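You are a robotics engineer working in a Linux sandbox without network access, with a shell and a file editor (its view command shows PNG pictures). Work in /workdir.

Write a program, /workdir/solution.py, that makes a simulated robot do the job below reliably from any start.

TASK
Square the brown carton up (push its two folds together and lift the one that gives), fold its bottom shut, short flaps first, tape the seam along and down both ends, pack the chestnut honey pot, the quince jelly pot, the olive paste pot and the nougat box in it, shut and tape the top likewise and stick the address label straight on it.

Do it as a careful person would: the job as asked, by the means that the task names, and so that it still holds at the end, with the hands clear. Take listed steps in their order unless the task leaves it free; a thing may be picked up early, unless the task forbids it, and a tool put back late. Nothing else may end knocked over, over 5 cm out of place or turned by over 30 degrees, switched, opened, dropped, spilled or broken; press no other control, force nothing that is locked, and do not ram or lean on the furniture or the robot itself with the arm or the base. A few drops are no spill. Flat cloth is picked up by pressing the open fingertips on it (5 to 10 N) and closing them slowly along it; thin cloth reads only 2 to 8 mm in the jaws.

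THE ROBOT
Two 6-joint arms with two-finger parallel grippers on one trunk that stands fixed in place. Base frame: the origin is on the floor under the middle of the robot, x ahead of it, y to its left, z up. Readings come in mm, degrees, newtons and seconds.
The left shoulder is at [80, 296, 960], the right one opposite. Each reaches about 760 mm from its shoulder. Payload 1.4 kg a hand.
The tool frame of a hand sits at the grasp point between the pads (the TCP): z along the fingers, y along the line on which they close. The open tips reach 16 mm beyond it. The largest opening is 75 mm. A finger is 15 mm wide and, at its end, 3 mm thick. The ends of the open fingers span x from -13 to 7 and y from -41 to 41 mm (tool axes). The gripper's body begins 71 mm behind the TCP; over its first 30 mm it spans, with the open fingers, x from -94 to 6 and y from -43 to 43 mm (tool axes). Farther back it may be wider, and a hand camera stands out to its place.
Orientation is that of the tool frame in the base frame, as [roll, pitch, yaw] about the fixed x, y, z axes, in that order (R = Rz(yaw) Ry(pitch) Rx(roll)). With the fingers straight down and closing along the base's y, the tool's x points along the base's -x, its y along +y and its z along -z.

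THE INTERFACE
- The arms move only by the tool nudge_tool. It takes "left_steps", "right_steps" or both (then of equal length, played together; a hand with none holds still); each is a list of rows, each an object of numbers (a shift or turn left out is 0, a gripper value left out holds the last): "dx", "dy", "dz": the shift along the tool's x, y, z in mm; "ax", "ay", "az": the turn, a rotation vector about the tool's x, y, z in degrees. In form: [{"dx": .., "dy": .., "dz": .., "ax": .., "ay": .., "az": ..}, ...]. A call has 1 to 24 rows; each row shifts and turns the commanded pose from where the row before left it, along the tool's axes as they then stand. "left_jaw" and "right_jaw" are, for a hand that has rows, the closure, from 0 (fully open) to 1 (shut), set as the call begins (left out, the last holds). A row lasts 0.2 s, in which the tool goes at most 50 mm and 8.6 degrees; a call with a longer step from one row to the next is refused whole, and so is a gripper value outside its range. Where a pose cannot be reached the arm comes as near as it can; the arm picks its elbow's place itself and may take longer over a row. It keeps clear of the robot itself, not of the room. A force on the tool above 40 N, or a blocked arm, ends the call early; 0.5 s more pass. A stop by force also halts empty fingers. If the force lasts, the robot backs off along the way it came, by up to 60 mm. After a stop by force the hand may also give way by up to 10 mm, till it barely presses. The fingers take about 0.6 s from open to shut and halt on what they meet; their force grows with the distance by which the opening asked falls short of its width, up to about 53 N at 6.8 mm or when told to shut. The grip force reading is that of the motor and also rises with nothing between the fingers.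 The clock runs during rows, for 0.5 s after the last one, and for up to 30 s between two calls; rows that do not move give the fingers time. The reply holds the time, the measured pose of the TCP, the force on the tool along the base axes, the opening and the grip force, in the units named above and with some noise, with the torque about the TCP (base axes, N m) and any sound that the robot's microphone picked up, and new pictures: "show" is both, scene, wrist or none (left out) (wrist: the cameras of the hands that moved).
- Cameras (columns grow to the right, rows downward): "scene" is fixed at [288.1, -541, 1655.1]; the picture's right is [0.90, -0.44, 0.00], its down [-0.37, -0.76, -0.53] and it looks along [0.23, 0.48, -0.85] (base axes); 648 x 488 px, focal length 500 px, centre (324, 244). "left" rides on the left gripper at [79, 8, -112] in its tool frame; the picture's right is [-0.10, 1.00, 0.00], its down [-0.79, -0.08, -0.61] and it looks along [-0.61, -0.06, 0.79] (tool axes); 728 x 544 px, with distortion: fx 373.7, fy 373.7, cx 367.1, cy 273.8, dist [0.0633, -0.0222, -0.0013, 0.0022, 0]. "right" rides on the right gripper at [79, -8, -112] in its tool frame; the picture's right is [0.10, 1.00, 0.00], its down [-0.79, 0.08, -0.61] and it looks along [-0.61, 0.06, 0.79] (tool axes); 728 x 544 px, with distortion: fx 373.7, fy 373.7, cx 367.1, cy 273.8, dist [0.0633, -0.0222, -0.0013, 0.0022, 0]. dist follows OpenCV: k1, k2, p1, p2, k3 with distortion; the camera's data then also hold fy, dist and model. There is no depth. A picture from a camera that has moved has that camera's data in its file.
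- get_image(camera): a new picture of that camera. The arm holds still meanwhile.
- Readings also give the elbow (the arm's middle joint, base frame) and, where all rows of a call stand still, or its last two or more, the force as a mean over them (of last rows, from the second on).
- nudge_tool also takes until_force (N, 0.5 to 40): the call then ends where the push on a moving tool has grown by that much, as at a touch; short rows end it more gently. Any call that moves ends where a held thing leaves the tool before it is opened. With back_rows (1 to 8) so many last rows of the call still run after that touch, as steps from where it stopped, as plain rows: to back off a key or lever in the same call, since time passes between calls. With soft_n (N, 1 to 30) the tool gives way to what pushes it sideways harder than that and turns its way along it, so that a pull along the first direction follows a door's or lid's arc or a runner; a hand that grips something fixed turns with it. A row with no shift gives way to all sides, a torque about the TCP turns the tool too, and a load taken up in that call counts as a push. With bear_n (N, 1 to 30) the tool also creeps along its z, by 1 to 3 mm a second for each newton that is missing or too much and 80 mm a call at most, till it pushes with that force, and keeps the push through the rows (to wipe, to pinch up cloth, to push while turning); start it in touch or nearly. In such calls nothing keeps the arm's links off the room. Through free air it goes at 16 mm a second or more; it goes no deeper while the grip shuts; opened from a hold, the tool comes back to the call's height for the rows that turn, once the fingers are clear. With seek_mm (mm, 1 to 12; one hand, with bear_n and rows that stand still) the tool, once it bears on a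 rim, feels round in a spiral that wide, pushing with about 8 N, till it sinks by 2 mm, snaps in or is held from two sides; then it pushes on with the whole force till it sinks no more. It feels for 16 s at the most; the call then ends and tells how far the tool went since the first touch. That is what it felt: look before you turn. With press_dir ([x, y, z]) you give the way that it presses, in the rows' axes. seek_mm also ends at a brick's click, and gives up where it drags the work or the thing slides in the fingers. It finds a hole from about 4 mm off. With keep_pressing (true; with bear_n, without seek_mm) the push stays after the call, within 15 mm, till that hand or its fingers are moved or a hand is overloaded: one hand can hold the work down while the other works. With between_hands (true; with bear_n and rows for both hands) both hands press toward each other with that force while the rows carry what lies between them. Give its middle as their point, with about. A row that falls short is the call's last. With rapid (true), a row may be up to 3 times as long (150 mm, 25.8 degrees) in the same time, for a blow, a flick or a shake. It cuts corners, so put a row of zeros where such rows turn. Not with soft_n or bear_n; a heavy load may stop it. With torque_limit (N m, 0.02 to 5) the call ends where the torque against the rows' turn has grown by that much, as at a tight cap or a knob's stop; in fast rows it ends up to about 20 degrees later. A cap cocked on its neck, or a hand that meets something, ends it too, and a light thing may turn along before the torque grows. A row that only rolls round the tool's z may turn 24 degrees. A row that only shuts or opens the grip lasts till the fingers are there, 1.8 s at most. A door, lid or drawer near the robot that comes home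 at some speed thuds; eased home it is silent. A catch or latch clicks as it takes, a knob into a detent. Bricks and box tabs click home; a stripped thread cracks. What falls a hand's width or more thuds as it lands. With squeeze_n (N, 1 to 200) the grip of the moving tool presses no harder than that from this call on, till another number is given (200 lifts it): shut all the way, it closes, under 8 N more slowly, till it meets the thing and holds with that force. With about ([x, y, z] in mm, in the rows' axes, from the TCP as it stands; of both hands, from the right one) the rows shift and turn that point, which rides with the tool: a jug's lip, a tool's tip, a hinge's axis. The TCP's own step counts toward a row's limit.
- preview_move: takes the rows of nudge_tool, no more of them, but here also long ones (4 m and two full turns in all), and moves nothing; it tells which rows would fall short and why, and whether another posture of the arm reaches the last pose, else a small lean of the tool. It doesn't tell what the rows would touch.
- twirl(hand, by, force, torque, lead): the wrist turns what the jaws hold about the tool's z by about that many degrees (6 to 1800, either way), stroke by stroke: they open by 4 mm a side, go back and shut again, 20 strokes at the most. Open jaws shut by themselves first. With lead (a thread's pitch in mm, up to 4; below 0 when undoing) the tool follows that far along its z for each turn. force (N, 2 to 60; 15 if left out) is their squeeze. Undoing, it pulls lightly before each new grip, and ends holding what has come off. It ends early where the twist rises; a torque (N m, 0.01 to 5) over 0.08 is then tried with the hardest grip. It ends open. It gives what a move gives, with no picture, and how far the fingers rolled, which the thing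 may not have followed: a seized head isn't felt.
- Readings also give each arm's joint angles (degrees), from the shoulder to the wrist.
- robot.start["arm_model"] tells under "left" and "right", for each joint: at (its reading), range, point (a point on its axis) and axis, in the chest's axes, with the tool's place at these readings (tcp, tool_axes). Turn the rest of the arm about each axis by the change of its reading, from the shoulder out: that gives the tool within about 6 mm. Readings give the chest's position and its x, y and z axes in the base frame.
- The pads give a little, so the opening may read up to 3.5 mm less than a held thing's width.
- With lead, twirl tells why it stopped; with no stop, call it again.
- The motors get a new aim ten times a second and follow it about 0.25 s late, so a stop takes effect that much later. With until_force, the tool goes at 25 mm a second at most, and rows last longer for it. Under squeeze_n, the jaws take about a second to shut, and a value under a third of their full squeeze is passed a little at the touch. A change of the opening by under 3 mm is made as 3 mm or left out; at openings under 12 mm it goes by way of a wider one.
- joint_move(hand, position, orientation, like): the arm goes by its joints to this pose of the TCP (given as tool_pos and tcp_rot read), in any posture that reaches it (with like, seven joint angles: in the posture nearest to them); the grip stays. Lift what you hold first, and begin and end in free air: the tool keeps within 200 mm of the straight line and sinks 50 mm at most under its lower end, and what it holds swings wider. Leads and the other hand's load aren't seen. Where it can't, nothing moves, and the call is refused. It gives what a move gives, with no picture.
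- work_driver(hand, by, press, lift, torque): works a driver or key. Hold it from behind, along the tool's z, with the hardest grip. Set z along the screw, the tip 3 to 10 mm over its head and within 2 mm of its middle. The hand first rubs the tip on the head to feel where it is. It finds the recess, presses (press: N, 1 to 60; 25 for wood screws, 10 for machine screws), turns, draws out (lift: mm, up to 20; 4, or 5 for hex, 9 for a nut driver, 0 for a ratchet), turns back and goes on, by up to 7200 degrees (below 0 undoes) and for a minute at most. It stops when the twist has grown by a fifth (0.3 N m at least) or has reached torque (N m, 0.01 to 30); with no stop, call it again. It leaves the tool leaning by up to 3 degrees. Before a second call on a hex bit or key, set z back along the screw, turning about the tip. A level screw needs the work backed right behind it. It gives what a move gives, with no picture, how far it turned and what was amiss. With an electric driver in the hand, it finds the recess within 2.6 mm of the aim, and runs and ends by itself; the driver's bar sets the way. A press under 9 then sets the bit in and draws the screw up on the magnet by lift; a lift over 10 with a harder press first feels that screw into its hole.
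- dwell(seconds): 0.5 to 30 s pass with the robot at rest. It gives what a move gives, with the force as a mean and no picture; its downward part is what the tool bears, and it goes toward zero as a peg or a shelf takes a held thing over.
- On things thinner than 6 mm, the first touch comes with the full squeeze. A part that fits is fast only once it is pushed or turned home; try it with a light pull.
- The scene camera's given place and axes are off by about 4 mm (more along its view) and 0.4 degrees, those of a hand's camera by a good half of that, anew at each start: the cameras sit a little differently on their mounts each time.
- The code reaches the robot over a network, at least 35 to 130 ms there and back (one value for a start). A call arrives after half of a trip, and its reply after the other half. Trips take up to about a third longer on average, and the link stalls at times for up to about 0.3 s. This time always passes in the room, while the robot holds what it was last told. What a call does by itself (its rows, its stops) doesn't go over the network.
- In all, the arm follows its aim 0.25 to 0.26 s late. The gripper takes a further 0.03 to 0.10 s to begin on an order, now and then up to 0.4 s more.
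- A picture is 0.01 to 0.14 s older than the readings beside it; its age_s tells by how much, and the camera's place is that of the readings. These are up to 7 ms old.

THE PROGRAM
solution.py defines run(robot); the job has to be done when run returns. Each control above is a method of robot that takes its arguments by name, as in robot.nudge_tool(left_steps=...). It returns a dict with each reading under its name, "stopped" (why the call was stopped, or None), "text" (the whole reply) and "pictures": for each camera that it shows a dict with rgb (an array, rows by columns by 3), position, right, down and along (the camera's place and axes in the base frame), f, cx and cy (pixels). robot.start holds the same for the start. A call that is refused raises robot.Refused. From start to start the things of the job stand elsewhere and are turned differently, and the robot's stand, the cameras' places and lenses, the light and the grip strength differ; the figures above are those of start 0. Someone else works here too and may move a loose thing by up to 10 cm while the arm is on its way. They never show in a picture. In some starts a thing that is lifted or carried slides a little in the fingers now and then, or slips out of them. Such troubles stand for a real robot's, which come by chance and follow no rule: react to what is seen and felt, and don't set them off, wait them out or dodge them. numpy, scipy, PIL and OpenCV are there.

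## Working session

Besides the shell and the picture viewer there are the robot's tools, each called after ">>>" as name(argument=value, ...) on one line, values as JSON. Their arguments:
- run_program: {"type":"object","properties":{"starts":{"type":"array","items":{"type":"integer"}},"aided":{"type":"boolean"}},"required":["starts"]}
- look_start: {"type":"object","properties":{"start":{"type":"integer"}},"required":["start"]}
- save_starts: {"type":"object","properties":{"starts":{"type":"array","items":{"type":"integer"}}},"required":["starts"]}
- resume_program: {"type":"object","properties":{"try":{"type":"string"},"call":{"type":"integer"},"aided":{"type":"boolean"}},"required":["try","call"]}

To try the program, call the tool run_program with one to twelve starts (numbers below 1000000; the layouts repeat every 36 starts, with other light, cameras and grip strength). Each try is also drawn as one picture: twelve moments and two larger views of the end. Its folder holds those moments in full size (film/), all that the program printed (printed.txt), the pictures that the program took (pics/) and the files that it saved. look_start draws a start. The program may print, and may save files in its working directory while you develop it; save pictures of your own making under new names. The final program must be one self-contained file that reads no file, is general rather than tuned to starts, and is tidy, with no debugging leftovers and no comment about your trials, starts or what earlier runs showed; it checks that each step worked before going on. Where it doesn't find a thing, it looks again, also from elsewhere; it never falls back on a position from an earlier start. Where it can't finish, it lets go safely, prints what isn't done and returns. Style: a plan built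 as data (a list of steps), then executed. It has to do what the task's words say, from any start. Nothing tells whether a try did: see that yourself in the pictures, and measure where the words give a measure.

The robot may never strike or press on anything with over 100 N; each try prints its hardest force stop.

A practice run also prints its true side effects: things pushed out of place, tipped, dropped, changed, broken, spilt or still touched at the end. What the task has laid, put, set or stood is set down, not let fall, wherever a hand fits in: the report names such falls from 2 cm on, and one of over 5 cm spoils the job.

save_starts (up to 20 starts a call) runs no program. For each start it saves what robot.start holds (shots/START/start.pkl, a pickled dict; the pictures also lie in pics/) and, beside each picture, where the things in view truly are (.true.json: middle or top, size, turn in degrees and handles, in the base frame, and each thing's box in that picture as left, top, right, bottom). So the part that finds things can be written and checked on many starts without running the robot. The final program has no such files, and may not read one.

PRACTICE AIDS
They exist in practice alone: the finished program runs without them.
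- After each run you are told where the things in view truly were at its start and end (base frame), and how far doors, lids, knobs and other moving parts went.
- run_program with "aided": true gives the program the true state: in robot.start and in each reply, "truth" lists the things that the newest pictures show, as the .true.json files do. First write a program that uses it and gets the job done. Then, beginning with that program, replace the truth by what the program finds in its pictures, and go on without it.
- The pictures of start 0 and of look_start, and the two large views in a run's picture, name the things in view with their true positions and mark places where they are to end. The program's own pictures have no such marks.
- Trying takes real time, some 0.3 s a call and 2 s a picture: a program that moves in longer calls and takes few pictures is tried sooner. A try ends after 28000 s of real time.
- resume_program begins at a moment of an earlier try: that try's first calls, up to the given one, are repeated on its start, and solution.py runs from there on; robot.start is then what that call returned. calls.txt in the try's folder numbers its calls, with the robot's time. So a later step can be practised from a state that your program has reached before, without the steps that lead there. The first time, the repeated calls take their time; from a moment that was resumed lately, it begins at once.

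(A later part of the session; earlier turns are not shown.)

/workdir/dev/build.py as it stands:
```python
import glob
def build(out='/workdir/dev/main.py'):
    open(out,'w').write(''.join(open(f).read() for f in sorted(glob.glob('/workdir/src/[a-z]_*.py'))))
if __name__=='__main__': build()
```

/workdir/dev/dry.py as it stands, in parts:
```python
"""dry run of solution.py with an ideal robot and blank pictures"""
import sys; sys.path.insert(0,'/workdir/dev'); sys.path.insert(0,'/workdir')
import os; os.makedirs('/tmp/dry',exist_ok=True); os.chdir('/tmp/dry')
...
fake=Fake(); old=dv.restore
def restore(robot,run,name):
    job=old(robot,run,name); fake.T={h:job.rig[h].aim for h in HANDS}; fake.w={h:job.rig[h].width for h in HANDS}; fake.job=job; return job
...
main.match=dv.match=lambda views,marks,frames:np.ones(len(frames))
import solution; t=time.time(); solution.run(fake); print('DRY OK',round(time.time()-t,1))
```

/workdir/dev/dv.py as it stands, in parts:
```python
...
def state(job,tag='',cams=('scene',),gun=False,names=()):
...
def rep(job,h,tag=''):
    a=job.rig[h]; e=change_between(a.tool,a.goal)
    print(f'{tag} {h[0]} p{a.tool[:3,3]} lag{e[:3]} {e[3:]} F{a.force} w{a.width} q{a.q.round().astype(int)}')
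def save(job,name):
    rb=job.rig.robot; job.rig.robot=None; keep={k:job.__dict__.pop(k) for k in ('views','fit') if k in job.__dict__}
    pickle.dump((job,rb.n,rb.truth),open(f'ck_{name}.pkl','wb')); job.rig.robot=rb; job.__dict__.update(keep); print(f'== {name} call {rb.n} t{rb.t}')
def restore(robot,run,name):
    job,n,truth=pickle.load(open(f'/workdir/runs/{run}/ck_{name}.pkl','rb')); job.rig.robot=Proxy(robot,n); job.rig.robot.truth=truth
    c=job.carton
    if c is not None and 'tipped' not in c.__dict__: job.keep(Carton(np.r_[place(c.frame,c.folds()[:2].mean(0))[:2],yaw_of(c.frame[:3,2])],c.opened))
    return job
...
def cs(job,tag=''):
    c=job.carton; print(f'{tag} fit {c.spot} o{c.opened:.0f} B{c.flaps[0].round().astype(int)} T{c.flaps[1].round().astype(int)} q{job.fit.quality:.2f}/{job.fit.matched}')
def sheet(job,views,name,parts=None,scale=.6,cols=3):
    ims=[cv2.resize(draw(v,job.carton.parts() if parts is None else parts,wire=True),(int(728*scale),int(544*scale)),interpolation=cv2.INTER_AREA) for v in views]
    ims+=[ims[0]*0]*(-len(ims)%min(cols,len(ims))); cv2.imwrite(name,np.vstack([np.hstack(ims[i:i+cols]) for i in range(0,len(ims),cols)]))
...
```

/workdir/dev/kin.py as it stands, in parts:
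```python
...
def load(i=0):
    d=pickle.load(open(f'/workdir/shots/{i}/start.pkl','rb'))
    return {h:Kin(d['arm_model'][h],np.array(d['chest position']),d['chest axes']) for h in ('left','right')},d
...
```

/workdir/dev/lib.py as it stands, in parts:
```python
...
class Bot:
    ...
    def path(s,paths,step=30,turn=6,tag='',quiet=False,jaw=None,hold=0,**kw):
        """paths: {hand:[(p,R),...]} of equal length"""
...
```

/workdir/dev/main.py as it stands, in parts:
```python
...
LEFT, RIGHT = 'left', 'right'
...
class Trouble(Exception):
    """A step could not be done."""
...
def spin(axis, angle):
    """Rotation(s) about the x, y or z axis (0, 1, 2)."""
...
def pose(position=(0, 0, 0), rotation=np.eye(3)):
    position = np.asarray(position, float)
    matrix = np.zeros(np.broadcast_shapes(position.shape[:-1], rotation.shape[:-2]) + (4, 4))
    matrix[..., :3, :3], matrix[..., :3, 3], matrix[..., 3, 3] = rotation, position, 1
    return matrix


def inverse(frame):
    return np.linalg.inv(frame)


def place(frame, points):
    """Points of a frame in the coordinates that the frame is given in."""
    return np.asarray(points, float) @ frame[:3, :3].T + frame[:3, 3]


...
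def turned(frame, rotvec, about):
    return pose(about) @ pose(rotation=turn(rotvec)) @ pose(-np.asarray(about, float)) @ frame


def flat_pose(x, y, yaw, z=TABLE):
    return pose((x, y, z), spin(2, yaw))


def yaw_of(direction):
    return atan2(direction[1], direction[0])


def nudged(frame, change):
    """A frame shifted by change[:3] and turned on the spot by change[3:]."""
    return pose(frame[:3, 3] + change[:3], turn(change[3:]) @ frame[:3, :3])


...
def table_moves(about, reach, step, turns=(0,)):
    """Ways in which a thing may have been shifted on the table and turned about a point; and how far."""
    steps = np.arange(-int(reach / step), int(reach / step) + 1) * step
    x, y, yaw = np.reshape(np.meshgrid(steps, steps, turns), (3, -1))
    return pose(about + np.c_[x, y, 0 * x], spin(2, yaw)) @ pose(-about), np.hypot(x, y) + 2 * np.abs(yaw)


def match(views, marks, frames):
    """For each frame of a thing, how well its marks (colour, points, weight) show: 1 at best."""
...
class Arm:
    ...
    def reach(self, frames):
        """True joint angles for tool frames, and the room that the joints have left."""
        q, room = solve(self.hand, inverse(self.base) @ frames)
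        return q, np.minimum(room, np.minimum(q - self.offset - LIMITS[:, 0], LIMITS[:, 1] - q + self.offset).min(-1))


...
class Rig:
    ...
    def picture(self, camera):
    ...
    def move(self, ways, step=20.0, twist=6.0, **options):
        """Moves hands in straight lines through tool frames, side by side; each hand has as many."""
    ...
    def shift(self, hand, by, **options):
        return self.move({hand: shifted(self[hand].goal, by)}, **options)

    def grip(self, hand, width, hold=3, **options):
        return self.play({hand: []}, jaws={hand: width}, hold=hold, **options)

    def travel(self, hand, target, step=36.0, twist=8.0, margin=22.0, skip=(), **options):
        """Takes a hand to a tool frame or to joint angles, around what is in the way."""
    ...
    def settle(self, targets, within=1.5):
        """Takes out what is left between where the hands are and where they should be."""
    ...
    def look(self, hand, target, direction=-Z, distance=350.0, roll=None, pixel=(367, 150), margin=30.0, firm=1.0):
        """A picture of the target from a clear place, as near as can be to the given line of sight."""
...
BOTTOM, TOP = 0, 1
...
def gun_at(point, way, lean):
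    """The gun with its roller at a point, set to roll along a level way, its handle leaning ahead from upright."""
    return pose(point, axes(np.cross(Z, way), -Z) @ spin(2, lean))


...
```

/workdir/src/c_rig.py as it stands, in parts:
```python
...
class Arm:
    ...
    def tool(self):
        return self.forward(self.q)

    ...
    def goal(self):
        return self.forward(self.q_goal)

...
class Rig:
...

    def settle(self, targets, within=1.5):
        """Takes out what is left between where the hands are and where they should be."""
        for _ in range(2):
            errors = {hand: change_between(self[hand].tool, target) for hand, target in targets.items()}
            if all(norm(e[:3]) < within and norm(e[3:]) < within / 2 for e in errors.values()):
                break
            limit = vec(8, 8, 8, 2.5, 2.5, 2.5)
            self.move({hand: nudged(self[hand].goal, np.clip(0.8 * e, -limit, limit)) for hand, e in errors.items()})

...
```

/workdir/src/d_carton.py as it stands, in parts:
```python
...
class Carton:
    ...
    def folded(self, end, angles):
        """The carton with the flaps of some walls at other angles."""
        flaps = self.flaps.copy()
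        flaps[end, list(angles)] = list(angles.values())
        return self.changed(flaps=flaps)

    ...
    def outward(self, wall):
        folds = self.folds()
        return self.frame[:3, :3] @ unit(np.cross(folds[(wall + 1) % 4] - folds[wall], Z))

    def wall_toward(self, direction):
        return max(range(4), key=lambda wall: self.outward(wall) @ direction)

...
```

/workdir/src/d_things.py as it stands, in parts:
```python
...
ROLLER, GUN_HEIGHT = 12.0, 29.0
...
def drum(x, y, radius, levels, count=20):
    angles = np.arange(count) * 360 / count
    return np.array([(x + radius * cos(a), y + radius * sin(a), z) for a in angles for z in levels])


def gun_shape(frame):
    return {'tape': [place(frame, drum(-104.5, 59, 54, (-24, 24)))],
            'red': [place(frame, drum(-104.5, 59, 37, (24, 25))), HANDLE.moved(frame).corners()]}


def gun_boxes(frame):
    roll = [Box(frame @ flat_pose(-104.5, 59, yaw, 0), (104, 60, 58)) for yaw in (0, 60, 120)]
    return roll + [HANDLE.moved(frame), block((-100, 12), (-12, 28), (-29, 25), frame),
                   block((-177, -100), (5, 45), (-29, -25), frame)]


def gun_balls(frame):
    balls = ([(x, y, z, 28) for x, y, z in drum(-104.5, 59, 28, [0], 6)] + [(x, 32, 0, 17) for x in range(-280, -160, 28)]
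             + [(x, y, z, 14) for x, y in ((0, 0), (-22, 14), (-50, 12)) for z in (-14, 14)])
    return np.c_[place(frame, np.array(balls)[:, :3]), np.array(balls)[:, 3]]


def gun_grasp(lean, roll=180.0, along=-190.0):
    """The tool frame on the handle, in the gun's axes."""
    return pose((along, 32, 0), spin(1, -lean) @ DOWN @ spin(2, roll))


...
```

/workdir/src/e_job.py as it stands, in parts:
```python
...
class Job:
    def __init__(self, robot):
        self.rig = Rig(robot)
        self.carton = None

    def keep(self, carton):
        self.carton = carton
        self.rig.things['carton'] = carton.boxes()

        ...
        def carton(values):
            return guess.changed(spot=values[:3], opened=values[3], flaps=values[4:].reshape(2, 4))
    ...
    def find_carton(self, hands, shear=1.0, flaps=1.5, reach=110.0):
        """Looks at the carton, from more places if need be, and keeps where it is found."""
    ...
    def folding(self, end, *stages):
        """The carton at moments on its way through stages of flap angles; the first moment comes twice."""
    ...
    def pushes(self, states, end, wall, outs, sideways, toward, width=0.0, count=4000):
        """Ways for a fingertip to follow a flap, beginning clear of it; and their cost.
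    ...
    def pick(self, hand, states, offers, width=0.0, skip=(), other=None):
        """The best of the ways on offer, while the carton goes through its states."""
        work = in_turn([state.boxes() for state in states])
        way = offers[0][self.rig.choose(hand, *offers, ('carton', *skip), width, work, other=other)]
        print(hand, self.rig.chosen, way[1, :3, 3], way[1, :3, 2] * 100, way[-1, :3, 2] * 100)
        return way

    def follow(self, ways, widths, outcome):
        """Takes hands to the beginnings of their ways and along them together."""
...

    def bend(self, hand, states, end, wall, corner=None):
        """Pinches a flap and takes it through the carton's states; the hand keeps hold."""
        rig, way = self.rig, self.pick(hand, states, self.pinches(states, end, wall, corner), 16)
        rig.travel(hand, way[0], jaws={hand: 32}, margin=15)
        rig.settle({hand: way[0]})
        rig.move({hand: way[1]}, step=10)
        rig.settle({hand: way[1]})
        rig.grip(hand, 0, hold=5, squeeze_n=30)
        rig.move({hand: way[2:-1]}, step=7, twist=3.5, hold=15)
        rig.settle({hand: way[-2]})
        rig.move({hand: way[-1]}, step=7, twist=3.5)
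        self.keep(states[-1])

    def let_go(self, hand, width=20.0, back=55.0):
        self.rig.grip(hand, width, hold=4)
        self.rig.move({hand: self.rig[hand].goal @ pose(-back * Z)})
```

```bash
cd /workdir; cat >> src/d_things.py <<'EOF'


def spot_gun(views):
    """The frame of the gun that lies on the table; None if it does not show."""
    hub = pose((-104.5, 59, 0))
    frames = table_moves(vec(450, -300, TABLE), 450, 8)[0] @ flat_pose(450, -300, 0, TABLE + GUN_HEIGHT)
    score = match(views, [('red', drum(0, 0, 25, [25], 8), 0.5), ('tape', drum(0, 0, 46, [24], 12), 0.5)], frames)
    frames = frames[score.argmax()] @ pose(rotation=spin(2, np.arange(0.0, 360, 3))) @ inverse(hub)
    turned_score = match(views, [('red', [(x, 32, 16) for x in range(-285, -170, 12)], 1)], frames)
    if min(score.max(), turned_score.max()) < 0.55:
        return None
    guess = frames[turned_score.argmax()]
    fit = Fit(lambda v: gun_shape(flat_pose(*v, guess[2, 3])), [*guess[:2, 3], yaw_of(guess[:3, 0])], (12, 12, 4), views, 16)
    return flat_pose(*fit.values, guess[2, 3]) if fit.quality > 0.4 else None
EOF
cat >> src/e_job.py <<'EOF'

    # ---- the tape gun

    def find_gun(self):
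        rig, views = self.rig, [self.rig.picture('scene')]
        for y in (-520, -400, -640, -250):
            gun = spot_gun(views) if self.gun is None else self.gun
            target = vec(450, y, TABLE) if gun is None else place(gun, (-140, 45, 0))
            views += filter(None, [rig.look(RIGHT, target, vec(0.3, (y + 520) / 400, -1), 330)])
            self.gun = spot_gun(views)
            if self.gun is not None and len(views) > 1:
                rig.things['gun'], self.views = gun_boxes(self.gun), views
                return
        raise Trouble('the tape gun is not to be seen')

    def grasp(self, hand, frame, width, squeeze, back=50.0):
        """Takes the open fingers in along their axis and shuts them."""
        rig, before = self.rig, frame @ pose(-back * Z)
        rig.travel(hand, before, jaws={hand: width}, margin=15)
        rig.settle({hand: before})
        rig.move({hand: frame}, step=10)
        rig.settle({hand: frame})
        rig.grip(hand, 0, hold=6, squeeze_n=squeeze)
        return rig[hand].width

    def take_gun(self):
        """Takes the gun with the hand's camera toward the roller; turns it first if the wrist can't get round."""
        rig, hold = self.rig, gun_grasp(15)
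        for _ in range(3):
            self.find_gun()
            turns = np.arange(0.0, 91, 5)
            pivot = place(self.gun, (-215, 32, 0))
            room = np.array([rig[RIGHT].reach(turned(self.gun, a * Z, pivot) @ hold)[1] for a in turns])
            if room[0] > 8:
                break
            frame = self.gun @ gun_grasp(0, 0, -215)
            self.grasp(RIGHT, frame, 55, 30)
            angle = turns[np.argmax(room > 16)]
            rig.move({RIGHT: turned(frame, angle * Z, pivot)}, twist=4)
            self.gun = turned(self.gun, angle * Z, pivot)
            rig.things['gun'] = gun_boxes(self.gun)
            self.let_go(RIGHT, 55, 70)
        if not 17 < self.grasp(RIGHT, self.gun @ hold, 55, 200) < 26:
            raise Trouble('the gun\'s handle is not in the fingers')
        self.gun_in_hand = inverse(hold)
        del rig.things['gun']
        rig.shift(RIGHT, 60 * Z, step=10)
        rig[RIGHT].load = gun_balls(self.gun_in_hand)

    def weigh_up_gun(self):
        """Measures how the gun sits in the fingers."""
        arm, guess = self.rig[RIGHT], self.gun_in_hand
        load, arm.load = arm.load, arm.load[:0]
        views = [self.rig.picture(RIGHT), self.rig.picture('scene')]
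        arm.load = load

        def held(values):
            return nudged(np.eye(4), values) @ guess
        fit = Fit(lambda v: gun_shape(arm.tool @ held(v)), np.zeros(6), (5, 1, 4, 1, 5, 1.5), views, 36)
        self.views, self.fit = views, fit
        if fit.quality > 0.4:
            self.gun_in_hand = held(fit.values)
EOF
sed -i 's/        self.carton = None$/        self.carton = self.gun = None/' src/e_job.py
python - <<'EOF'
s=open('/workdir/src/e_job.py').read()
s=s.replace('''        rig.travel(hand, way[0], jaws={hand: 32}, margin=15)
        rig.settle({hand: way[0]})
        rig.move({hand: way[1]}, step=10)
        rig.settle({hand: way[1]})
        rig.grip(hand, 0, hold=5, squeeze_n=30)
''','''        self.grasp(hand, way[1], 32, 30)
''')
a=s.index("    def pinch(self, hand, frame)"); b=s.index("    def bend(") if "    def bend(" in s[a:] else None
print(a,b)
open('/workdir/src/e_job.py','w').write(s)
EOF
grep -n "    def " src/e_job.py
```

```text
6:    def __init__(self, robot):
10:    def keep(self, carton):
14:    def survey(self):
52:    def synchronise(self, hand):
62:    def screens(self, *skip):
65:    def measure(self, views, guess, shear, flaps):
67:        def carton(values):
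74:    def find_carton(self, hands, shear=1.0, flaps=1.5, reach=110.0):
94:    def pinches(self, states, end, wall, corner=None, count=3000, depth=20.0):
111:    def folding(self, end, *stages):
121:    def pushes(self, states, end, wall, outs, sideways, toward, width=0.0, count=4000):
149:    def pick(self, hand, states, offers, width=0.0, skip=(), other=None):
156:    def follow(self, ways, widths, outcome):
166:    def bend(self, hand, states, end, wall, corner=None):
179:    def let_go(self, hand, width=20.0, back=55.0):
185:    def find_gun(self):
197:    def grasp(self, hand, frame, width, squeeze, back=50.0):
207:    def take_gun(self):
231:    def weigh_up_gun(self):
238:        def held(values):Traceback (most recent call last):
  File "<stdin>", line 9, in <module>
ValueError: substring not found
```

```bash
cd /workdir; python - <<'EOF'
s=open('/workdir/src/e_job.py').read()
s=s.replace('''        rig.travel(hand, way[0], jaws={hand: 32}, margin=15)
        rig.settle({hand: way[0]})
        rig.move({hand: way[1]}, step=10)
        rig.settle({hand: way[1]})
        rig.grip(hand, 0, hold=5, squeeze_n=30)
''','''        self.grasp(hand, way[1], 32, 30)
''')
open('/workdir/src/e_job.py','w').write(s)
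s=open('/workdir/src/c_rig.py').read()
s=s.replace("def settle(self, targets, within=1.5):","def settle(self, targets, within=1.5, rounds=2):").replace("""they should be.\"\"\"
        for _ in range(2):""","""they should be.\"\"\"
        for _ in range(rounds):""")
open('/workdir/src/c_rig.py','w').write(s)
s=open('/workdir/dev/dry.py').read()
s=s.replace("import solution;","main.spot_gun=lambda views:fake.job.gun if fake.job.gun is not None else flat_pose(481,-507,15,749)@pose((141,-50.5,0))\nimport solution;")
open('/workdir/dev/dry.py','w').write(s)
s=open('/workdir/dev/dv.py').read()
s=s.replace("    c=job.carton\n    if c is not None and 'tipped'","    for k,v in Job.__new__(Job).__dict__.items(): pass\n    job.__dict__.setdefault('gun',None); c=job.carton\n    if c is not None and 'tipped'")
open('/workdir/dev/dv.py','w').write(s)
EOF
python dev/build.py
cat > solution.py <<'EOF'
import sys; sys.path.insert(0,'/workdir/dev')
from dv import *
def run(robot):
    job=restore(robot,'052_start5','roof'); rig=job.rig; end=BOTTOM; SEAM=spin(2,122.)@X; FAR=np.cross(SEAM,Z)
    c=job.carton; L,R,N,F=(c.wall_toward(d) for d in (SEAM,-SEAM,-FAR,FAR)); A,B=F,N
    job.keep(c.folded(end,{A:30,B:37})); states=job.folding(end,{A:89})
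    wr=job.pick(RIGHT,states,job.pushes(states,end,A,(68,64),(-60,0),SEAM))
    job.follow({RIGHT:wr},{RIGHT:0},states[-1]); rep(job,RIGHT); state(job,'A down')
    states=job.folding(end,{B:89})
    wl=job.pick(LEFT,states,job.pushes(states,end,B,(68,62),(62,88),SEAM,36),36)
    job.follow({LEFT:wl},{LEFT:36},states[-1]); rep(job,LEFT); state(job,'B down')
    rig.move({RIGHT:rig[RIGHT].goal@pose(-40*Z)}); rep(job,LEFT); state(job,'held'); rig.settle({LEFT:wl[-1]}); rig.shift(LEFT,-4*Z); rep(job,LEFT); job.keep(job.carton.folded(end,{A:90,B:90,L:90,R:90}))
    job.find_carton([RIGHT],shear=1,flaps=2,reach=30); cs(job); state(job); save(job,'shut')
    job.take_gun(); state(job,gun=True); print(job.gun[:3,3],yaw_of(job.gun[:3,0])); sheet(job,job.views,'g.png',sum(gun_shape(job.gun).values(),[]))
    c=job.carton; way=c.outward(L); edge=c.frame[:3,3]-way*113.5+Z*52.25; g=inverse(job.gun_in_hand)
    T=gun_at(edge-way*55-Z*45,way,-15.)@g; rig.travel(RIGHT,T,step=25,twist=6); rig.settle({RIGHT:T},rounds=4); rep(job,RIGHT)
    job.weigh_up_gun(); print(job.fit.values,job.fit.quality,job.fit.matched,job.fit.doubt); G=rig[RIGHT].tool@job.gun_in_hand; print('gun mid',place(G,[-141,50.5,0])); sheet(job,job.views,'h.png',sum(gun_shape(G).values(),[]))
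    state(job,gun=True); save(job,'ready')
EOF
python dev/dry.py 2>&1 | tail -20 | cut -c1-300
```

```text
 WHY right reach 0 of 4000 per pt [  0   7  36 127 344 715 973]
  best room [-0.4  6.9  7.   7.   7.   6.9  6.8] [  44.6   38.    65.3   88.4  135.2 -108.4]
Traceback (most recent call last):
  File "/workdir/dev/dry.py", line 37, in <module>
    import solution; t=time.time(); solution.run(fake); print('DRY OK',round(time.time()-t,1))
                                    ~~~~~~~~~~~~^^^^^^
  File "/workdir/solution.py", line 7, in run
    wr=job.pick(RIGHT,states,job.pushes(states,end,A,(68,64),(-60,0),SEAM))
  File "/workdir/dev/main.py", line 1192, in pick
    way = offers[0][self.rig.choose(hand, *offers, ('carton', *skip), width, work, other=other)]
                    ~~~~~~~~~~~~~~~^^^^^^^^^^^^^^^^^^^^^^^^^^^^^^^^^^^^^^^^^^^^^^^^^^^^^^^^^^^^
  File "/workdir/dev/dv.py", line 98, in _c
    try: return _choose(s,*a,**k)
                ~~~~~~~^^^^^^^^^^
  File "/workdir/dev/main.py", line 656, in choose
    raise Trouble(f'the {hand} hand has no room at {ways[0, 0, :3, 3].round()}')
main.Trouble: the right hand has no room at [ 466. -102. 1013.]
```

```bash
cd /workdir && wc -l src/*.py dev/*.py solution.py && cat solution.py && cat src/e_job.py
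```

```text
   259 src/a_geom.py
   229 src/b_vision.py
   345 src/c_rig.py
   154 src/d_carton.py
    53 src/d_things.py
   239 src/e_job.py
     4 dev/build.py
    17 dev/cal1.py
    38 dev/cal2.py
    20 dev/cal3.py
    20 dev/cal4.py
    13 dev/cal5.py
    18 dev/cal6.py
    29 dev/cam.py
    17 dev/crop.py
    37 dev/dry.py
   108 dev/dv.py
    75 dev/fit.py
    11 dev/hand.py
    42 dev/kin.py
    31 dev/layouts.py
   107 dev/lib.py
  1279 dev/main.py
    14 dev/montage.py
    11 dev/t1.py
    14 dev/t10.py
    15 dev/t11.py
    15 dev/t12.py
    13 dev/t13.py
    10 dev/t14.py
    13 dev/t2.py
    14 dev/t3.py
    26 dev/t4.py
     9 dev/t5.py
    19 dev/t6.py
    20 dev/t7.py
    26 dev/t8.py
    10 dev/t9.py
    41 dev/x1.py
    18 solution.py
  3433 total
import sys; sys.path.insert(0,'/workdir/dev')
from dv import *
def run(robot):
    job=restore(robot,'052_start5','roof'); rig=job.rig; end=BOTTOM; SEAM=spin(2,122.)@X; FAR=np.cross(SEAM,Z)
    c=job.carton; L,R,N,F=(c.wall_toward(d) for d in (SEAM,-SEAM,-FAR,FAR)); A,B=F,N
    job.keep(c.folded(end,{A:30,B:37})); states=job.folding(end,{A:89})
    wr=job.pick(RIGHT,states,job.pushes(states,end,A,(68,64),(-60,0),SEAM))
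    job.follow({RIGHT:wr},{RIGHT:0},states[-1]); rep(job,RIGHT); state(job,'A down')
    states=job.folding(end,{B:89})
    wl=job.pick(LEFT,states,job.pushes(states,end,B,(68,62),(62,88),SEAM,36),36)
    job.follow({LEFT:wl},{LEFT:36},states[-1]); rep(job,LEFT); state(job,'B down')
    rig.move({RIGHT:rig[RIGHT].goal@pose(-40*Z)}); rep(job,LEFT); state(job,'held'); rig.settle({LEFT:wl[-1]}); rig.shift(LEFT,-4*Z); rep(job,LEFT); job.keep(job.carton.folded(end,{A:90,B:90,L:90,R:90}))
    job.find_carton([RIGHT],shear=1,flaps=2,reach=30); cs(job); state(job); save(job,'shut')
    job.take_gun(); state(job,gun=True); print(job.gun[:3,3],yaw_of(job.gun[:3,0])); sheet(job,job.views,'g.png',sum(gun_shape(job.gun).values(),[]))
    c=job.carton; way=c.outward(L); edge=c.frame[:3,3]-way*113.5+Z*52.25; g=inverse(job.gun_in_hand)
    T=gun_at(edge-way*55-Z*45,way,-15.)@g; rig.travel(RIGHT,T,step=25,twist=6); rig.settle({RIGHT:T},rounds=4); rep(job,RIGHT)
    job.weigh_up_gun(); print(job.fit.values,job.fit.quality,job.fit.matched,job.fit.doubt); G=rig[RIGHT].tool@job.gun_in_hand; print('gun mid',place(G,[-141,50.5,0])); sheet(job,job.views,'h.png',sum(gun_shape(G).values(),[]))
    state(job,gun=True); save(job,'ready')


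# ---------------------------------------------------------------- the job

class Job:
    def __init__(self, robot):
        self.rig = Rig(robot)
        self.carton = self.gun = None

    def keep(self, carton):
        self.carton = carton
        self.rig.things['carton'] = carton.boxes()

    def survey(self):
        """Finds the flat carton and, from pictures of it, how far the joints are off their readings."""
        rig = self.rig
        rig.things['unknown'] = [block((170, 1000), (-800, 600), (TABLE, TABLE + 85)),
                                 block((640, 1000), (-600, 200), (TABLE, 1050))]
        for hand in HANDS:
            self.synchronise(hand)
        views = [rig.picture(hand) for hand in HANDS]
        for hand in HANDS:
            rig.park(hand)
        views.append(rig.picture('scene'))
        spot = spot_flat_carton(views)
        for y in (-150, -350, 50):
            if spot is None:
                views += filter(None, [rig.look(RIGHT if y < 0 else LEFT, vec(430, y, TABLE), X * 0.3 - Z, 420)])
                spot = spot_flat_carton(views)
        if spot is None:
            raise Trouble('the flat carton is not to be seen')
        middle = Carton(spot).frame[:3, 3]
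        for hand in HANDS:
            views += rig.tour(hand, middle, 8)
            rig.park(hand)
        spread = np.r_[ARM_SPREAD, ARM_SPREAD, SCENE_SPREAD]
        for _ in range(2):
            fit = Fit(flat_shape, spot, (30, 30, 6), views, 48, sway=rig.camera_pose, extra_spread=spread)
            for view in views:
                view.frame = rig.camera_pose(view, fit.extra)
            spot = right_way_round(fit.values, views)
            if norm(spot - fit.values) < 1:
                break
        if fit.quality < 0.5:
            raise Trouble('what was taken for the flat carton does not have its shape')
        for hand, errors in zip(HANDS, fit.extra[:-6].reshape(2, -1)):
            rig[hand].calibrate(errors)
        rig.scene_error = fit.extra[-6:]
        self.keep(Carton(spot))
        self.views, self.fit = views, fit

    def synchronise(self, hand):
        """Makes the commanded pose known by asking for the pose where the hand is."""
        arm = self.rig[hand]
        angles = Rotation.from_matrix(arm.aim[:3, :3]).as_euler('xyz', degrees=True)
        try:
            arm.note(self.rig.robot.joint_move(hand=hand, position=arm.aim[:3, 3].tolist(), orientation=angles.tolist(),
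                                               like=np.insert(solve(hand, arm.aim)[0], 2, 0).tolist()))
        except self.rig.robot.Refused:
            pass

    def screens(self, *skip):
        return [box.corners() for name, boxes in self.rig.things.items() if name not in skip for box in boxes]

    def measure(self, views, guess, shear, flaps):
        """Fits the carton to pictures; shear and flaps tell how far its angles may be off the guess."""
        def carton(values):
            return guess.changed(spot=values[:3], opened=values[3], flaps=values[4:].reshape(2, 4))
        spread = np.r_[12, 12, 4, shear, np.broadcast_to(flaps, (2, 4)).ravel()]
        fit = Fit(lambda values: {'card': carton(values).parts()}, np.r_[guess.spot, guess.opened, guess.flaps.ravel()],
                  spread, views, 16, self.screens('carton'))
        return fit.quality * (fit.matched > 30), carton(fit.values), fit

    def find_carton(self, hands, shear=1.0, flaps=1.5, reach=110.0):
        """Looks at the carton, from more places if need be, and keeps where it is found."""
        rig, views = self.rig, [self.rig.picture('scene')]
        for attempt in range(4):
            middle = self.carton.frame[:3, 3]
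            for hand in hands:
                sight = unit((middle - shoulder_axis(hand)) * (1, 1, 0)) @ spin(2, (0, 45, -45, 0)[attempt])
                views += filter(None, [rig.look(hand, middle, 0.7 * sight - Z, 400 + 40 * attempt, firm=0.5)])
            moves, far = table_moves(middle, reach, 10, range(-20, 21, 5))
            found = []
            for opened in self.carton.opened + np.array([-1, 0, 1] if shear > 4 else [0]) * shear:
                guess = self.carton.changed(opened=opened)
                score = match(views, [('card', guess.rim(), 1)], moves) - far / 4000
                found.append(self.measure(views, guess.moved(moves[score.argmax()]), shear, flaps))
            quality, carton, self.fit = max(found, key=lambda one: one[0])
            self.views = views
            if quality > 0.7:
                return self.keep(carton)
        raise Trouble('the carton is not to be seen as it should be')

    def pinches(self, states, end, wall, corner=None, count=3000, depth=20.0):
        """Ways for a hand to pinch a flap and go with it, beginning clear of it; and their cost.

        It is taken at its free edge, or at the corner that lies toward a direction.
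        """
        random, flaps = self.rig.random, [state.flap(end, wall) for state in states]
        along, slant = random.uniform(-1, 1, count) * (flaps[0].half[0] - depth), random.uniform(-62, 62, count)
        cost = 0.1 * np.abs(slant)
        if corner is not None:
            sign = np.sign(flaps[0].frame[:3, 0] @ corner)
            along, slant = sign * (flaps[0].half[0] - random.uniform(0.7, 1.2, count) * depth), sign * (60 + slant / 2)
        rotation = spin(1, slant) @ DOWN @ spin(2, random.choice([0, 180], count))
        grips = pose(np.outer(along, X) + (FLAP / 2 - depth) * Z, rotation)
        ways = np.array([flap.frame for flap in flaps]) @ grips[:, None]
        ways[:, 0] = ways[:, 0] @ pose(-(depth + 32) * Z)
        return ways, cost

    def folding(self, end, *stages):
        """The carton at moments on its way through stages of flap angles; the first moment comes twice."""
        states = [self.carton] * 2
        for goals in stages:
            start = states[-1].flaps[end]
            count = int(max(abs(goal - start[wall]) for wall, goal in goals.items()) / 14) + 1
            states += [states[-1].folded(end, {wall: start[wall] + k / count * (goal - start[wall])
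                                               for wall, goal in goals.items()}) for k in range(1, count + 1)]
        return states

    def pushes(self, states, end, wall, outs, sideways, toward, width=0.0, count=4000):
        """Ways for a fingertip to follow a flap, beginning clear of it; and their cost.

        The tip slips from outs[0] to outs[1] from the hinge, at a place in the range sideways, counted from
        the flap's middle toward a direction. Of open fingers, the outer one pushes and both end level.
        """
        random, outward = self.rig.random, states[0].outward(wall)
        side = np.cross(Z, outward) * np.sign(np.cross(Z, outward) @ toward)
        angles = np.array([state.flaps[end, wall] for state in states])
        share = (angles - angles[0]) / (angles[-1] - angles[0])
        points, normals = map(np.array, zip(*[state.on_flap(end, wall, out) for state, out
                                              in zip(states, outs[0] + share * (outs[1] - outs[0]))]))
        points[0] += 12 * normals[0] + 30 * Z
        points[1] += 6 * normals[1]
        points = points + random.uniform(*sideways, (count, 1, 1)) * side
        first = random.uniform(0, 55, count)
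        last = np.zeros(count) if width else random.uniform(-25, 55, count)
        lean = (first[:, None] + np.outer(last - first, share))[..., None]
        slant = random.uniform(-50, 50, (count, 1, 1)) + random.uniform(-25, 25, (count, 1, 1)) * (1 - share[:, None])
        pointing = -(outward * sin(lean) + Z * cos(lean)) * cos(slant) + side * sin(slant)
        if width:
            flip = random.choice([-1, 1], (count, 1, 1))
            rotation = axes(pointing, y=outward * flip)
            points = points - rotation[..., 1] * flip * (width / 2 + TIP_HALF[1])
        else:
            rotation = axes(pointing, random.normal(0, 1, (count, 1, 3)) * (1, 1, 0))
        return touching(points, normals, rotation), 0.2 * np.abs(first - 25) + 0.1 * np.abs(slant[:, -1, 0])

    def pick(self, hand, states, offers, width=0.0, skip=(), other=None):
        """The best of the ways on offer, while the carton goes through its states."""
        work = in_turn([state.boxes() for state in states])
        way = offers[0][self.rig.choose(hand, *offers, ('carton', *skip), width, work, other=other)]
        print(hand, self.rig.chosen, way[1, :3, 3], way[1, :3, 2] * 100, way[-1, :3, 2] * 100)
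        return way

    def follow(self, ways, widths, outcome):
        """Takes hands to the beginnings of their ways and along them together."""
        rig = self.rig
        for hand, way in ways.items():
            rig.travel(hand, way[0], jaws={hand: widths[hand]}, margin=15)
        rig.settle({hand: way[0] for hand, way in ways.items()})
        rig.move({hand: way[1:] for hand, way in ways.items()}, step=7, twist=4)
        rig.settle({hand: way[-1] for hand, way in ways.items()})
        self.keep(outcome)

    def bend(self, hand, states, end, wall, corner=None):
        """Pinches a flap and takes it through the carton's states; the hand keeps hold."""
        rig, way = self.rig, self.pick(hand, states, self.pinches(states, end, wall, corner), 16)
        self.grasp(hand, way[1], 32, 30)
        rig.move({hand: way[2:-1]}, step=7, twist=3.5, hold=15)
        rig.settle({hand: way[-2]})
        rig.move({hand: way[-1]}, step=7, twist=3.5)
        self.keep(states[-1])

    def let_go(self, hand, width=20.0, back=55.0):
        self.rig.grip(hand, width, hold=4)
        self.rig.move({hand: self.rig[hand].goal @ pose(-back * Z)})

    # ---- the tape gun

    def find_gun(self):
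        rig, views = self.rig, [self.rig.picture('scene')]
        for y in (-520, -400, -640, -250):
            gun = spot_gun(views) if self.gun is None else self.gun
            target = vec(450, y, TABLE) if gun is None else place(gun, (-140, 45, 0))
            views += filter(None, [rig.look(RIGHT, target, vec(0.3, (y + 520) / 400, -1), 330)])
            self.gun = spot_gun(views)
            if self.gun is not None and len(views) > 1:
                rig.things['gun'], self.views = gun_boxes(self.gun), views
                return
        raise Trouble('the tape gun is not to be seen')

    def grasp(self, hand, frame, width, squeeze, back=50.0):
        """Takes the open fingers in along their axis and shuts them."""
        rig, before = self.rig, frame @ pose(-back * Z)
        rig.travel(hand, before, jaws={hand: width}, margin=15)
        rig.settle({hand: before})
        rig.move({hand: frame}, step=10)
        rig.settle({hand: frame})
        rig.grip(hand, 0, hold=6, squeeze_n=squeeze)
        return rig[hand].width

    def take_gun(self):
        """Takes the gun with the hand's camera toward the roller; turns it first if the wrist can't get round."""
        rig, hold = self.rig, gun_grasp(15)
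        for _ in range(3):
            self.find_gun()
            turns = np.arange(0.0, 91, 5)
            pivot = place(self.gun, (-215, 32, 0))
            room = np.array([rig[RIGHT].reach(turned(self.gun, a * Z, pivot) @ hold)[1] for a in turns])
            if room[0] > 8:
                break
            frame = self.gun @ gun_grasp(0, 0, -215)
            self.grasp(RIGHT, frame, 55, 30)
            angle = turns[np.argmax(room > 16)]
            rig.move({RIGHT: turned(frame, angle * Z, pivot)}, twist=4)
            self.gun = turned(self.gun, angle * Z, pivot)
            rig.things['gun'] = gun_boxes(self.gun)
            self.let_go(RIGHT, 55, 70)
        if not 17 < self.grasp(RIGHT, self.gun @ hold, 55, 200) < 26:
            raise Trouble('the gun\'s handle is not in the fingers')
        self.gun_in_hand = inverse(hold)
        del rig.things['gun']
        rig.shift(RIGHT, 60 * Z, step=10)
        rig[RIGHT].load = gun_balls(self.gun_in_hand)

    def weigh_up_gun(self):
        """Measures how the gun sits in the fingers."""
        arm, guess = self.rig[RIGHT], self.gun_in_hand
        load, arm.load = arm.load, arm.load[:0]
        views = [self.rig.picture(RIGHT), self.rig.picture('scene')]
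        arm.load = load

        def held(values):
            return nudged(np.eye(4), values) @ guess
        fit = Fit(lambda v: gun_shape(arm.tool @ held(v)), np.zeros(6), (5, 1, 4, 1, 5, 1.5), views, 36)
        self.views, self.fit = views, fit
        if fit.quality > 0.4:
            self.gun_in_hand = held(fit.values)
```

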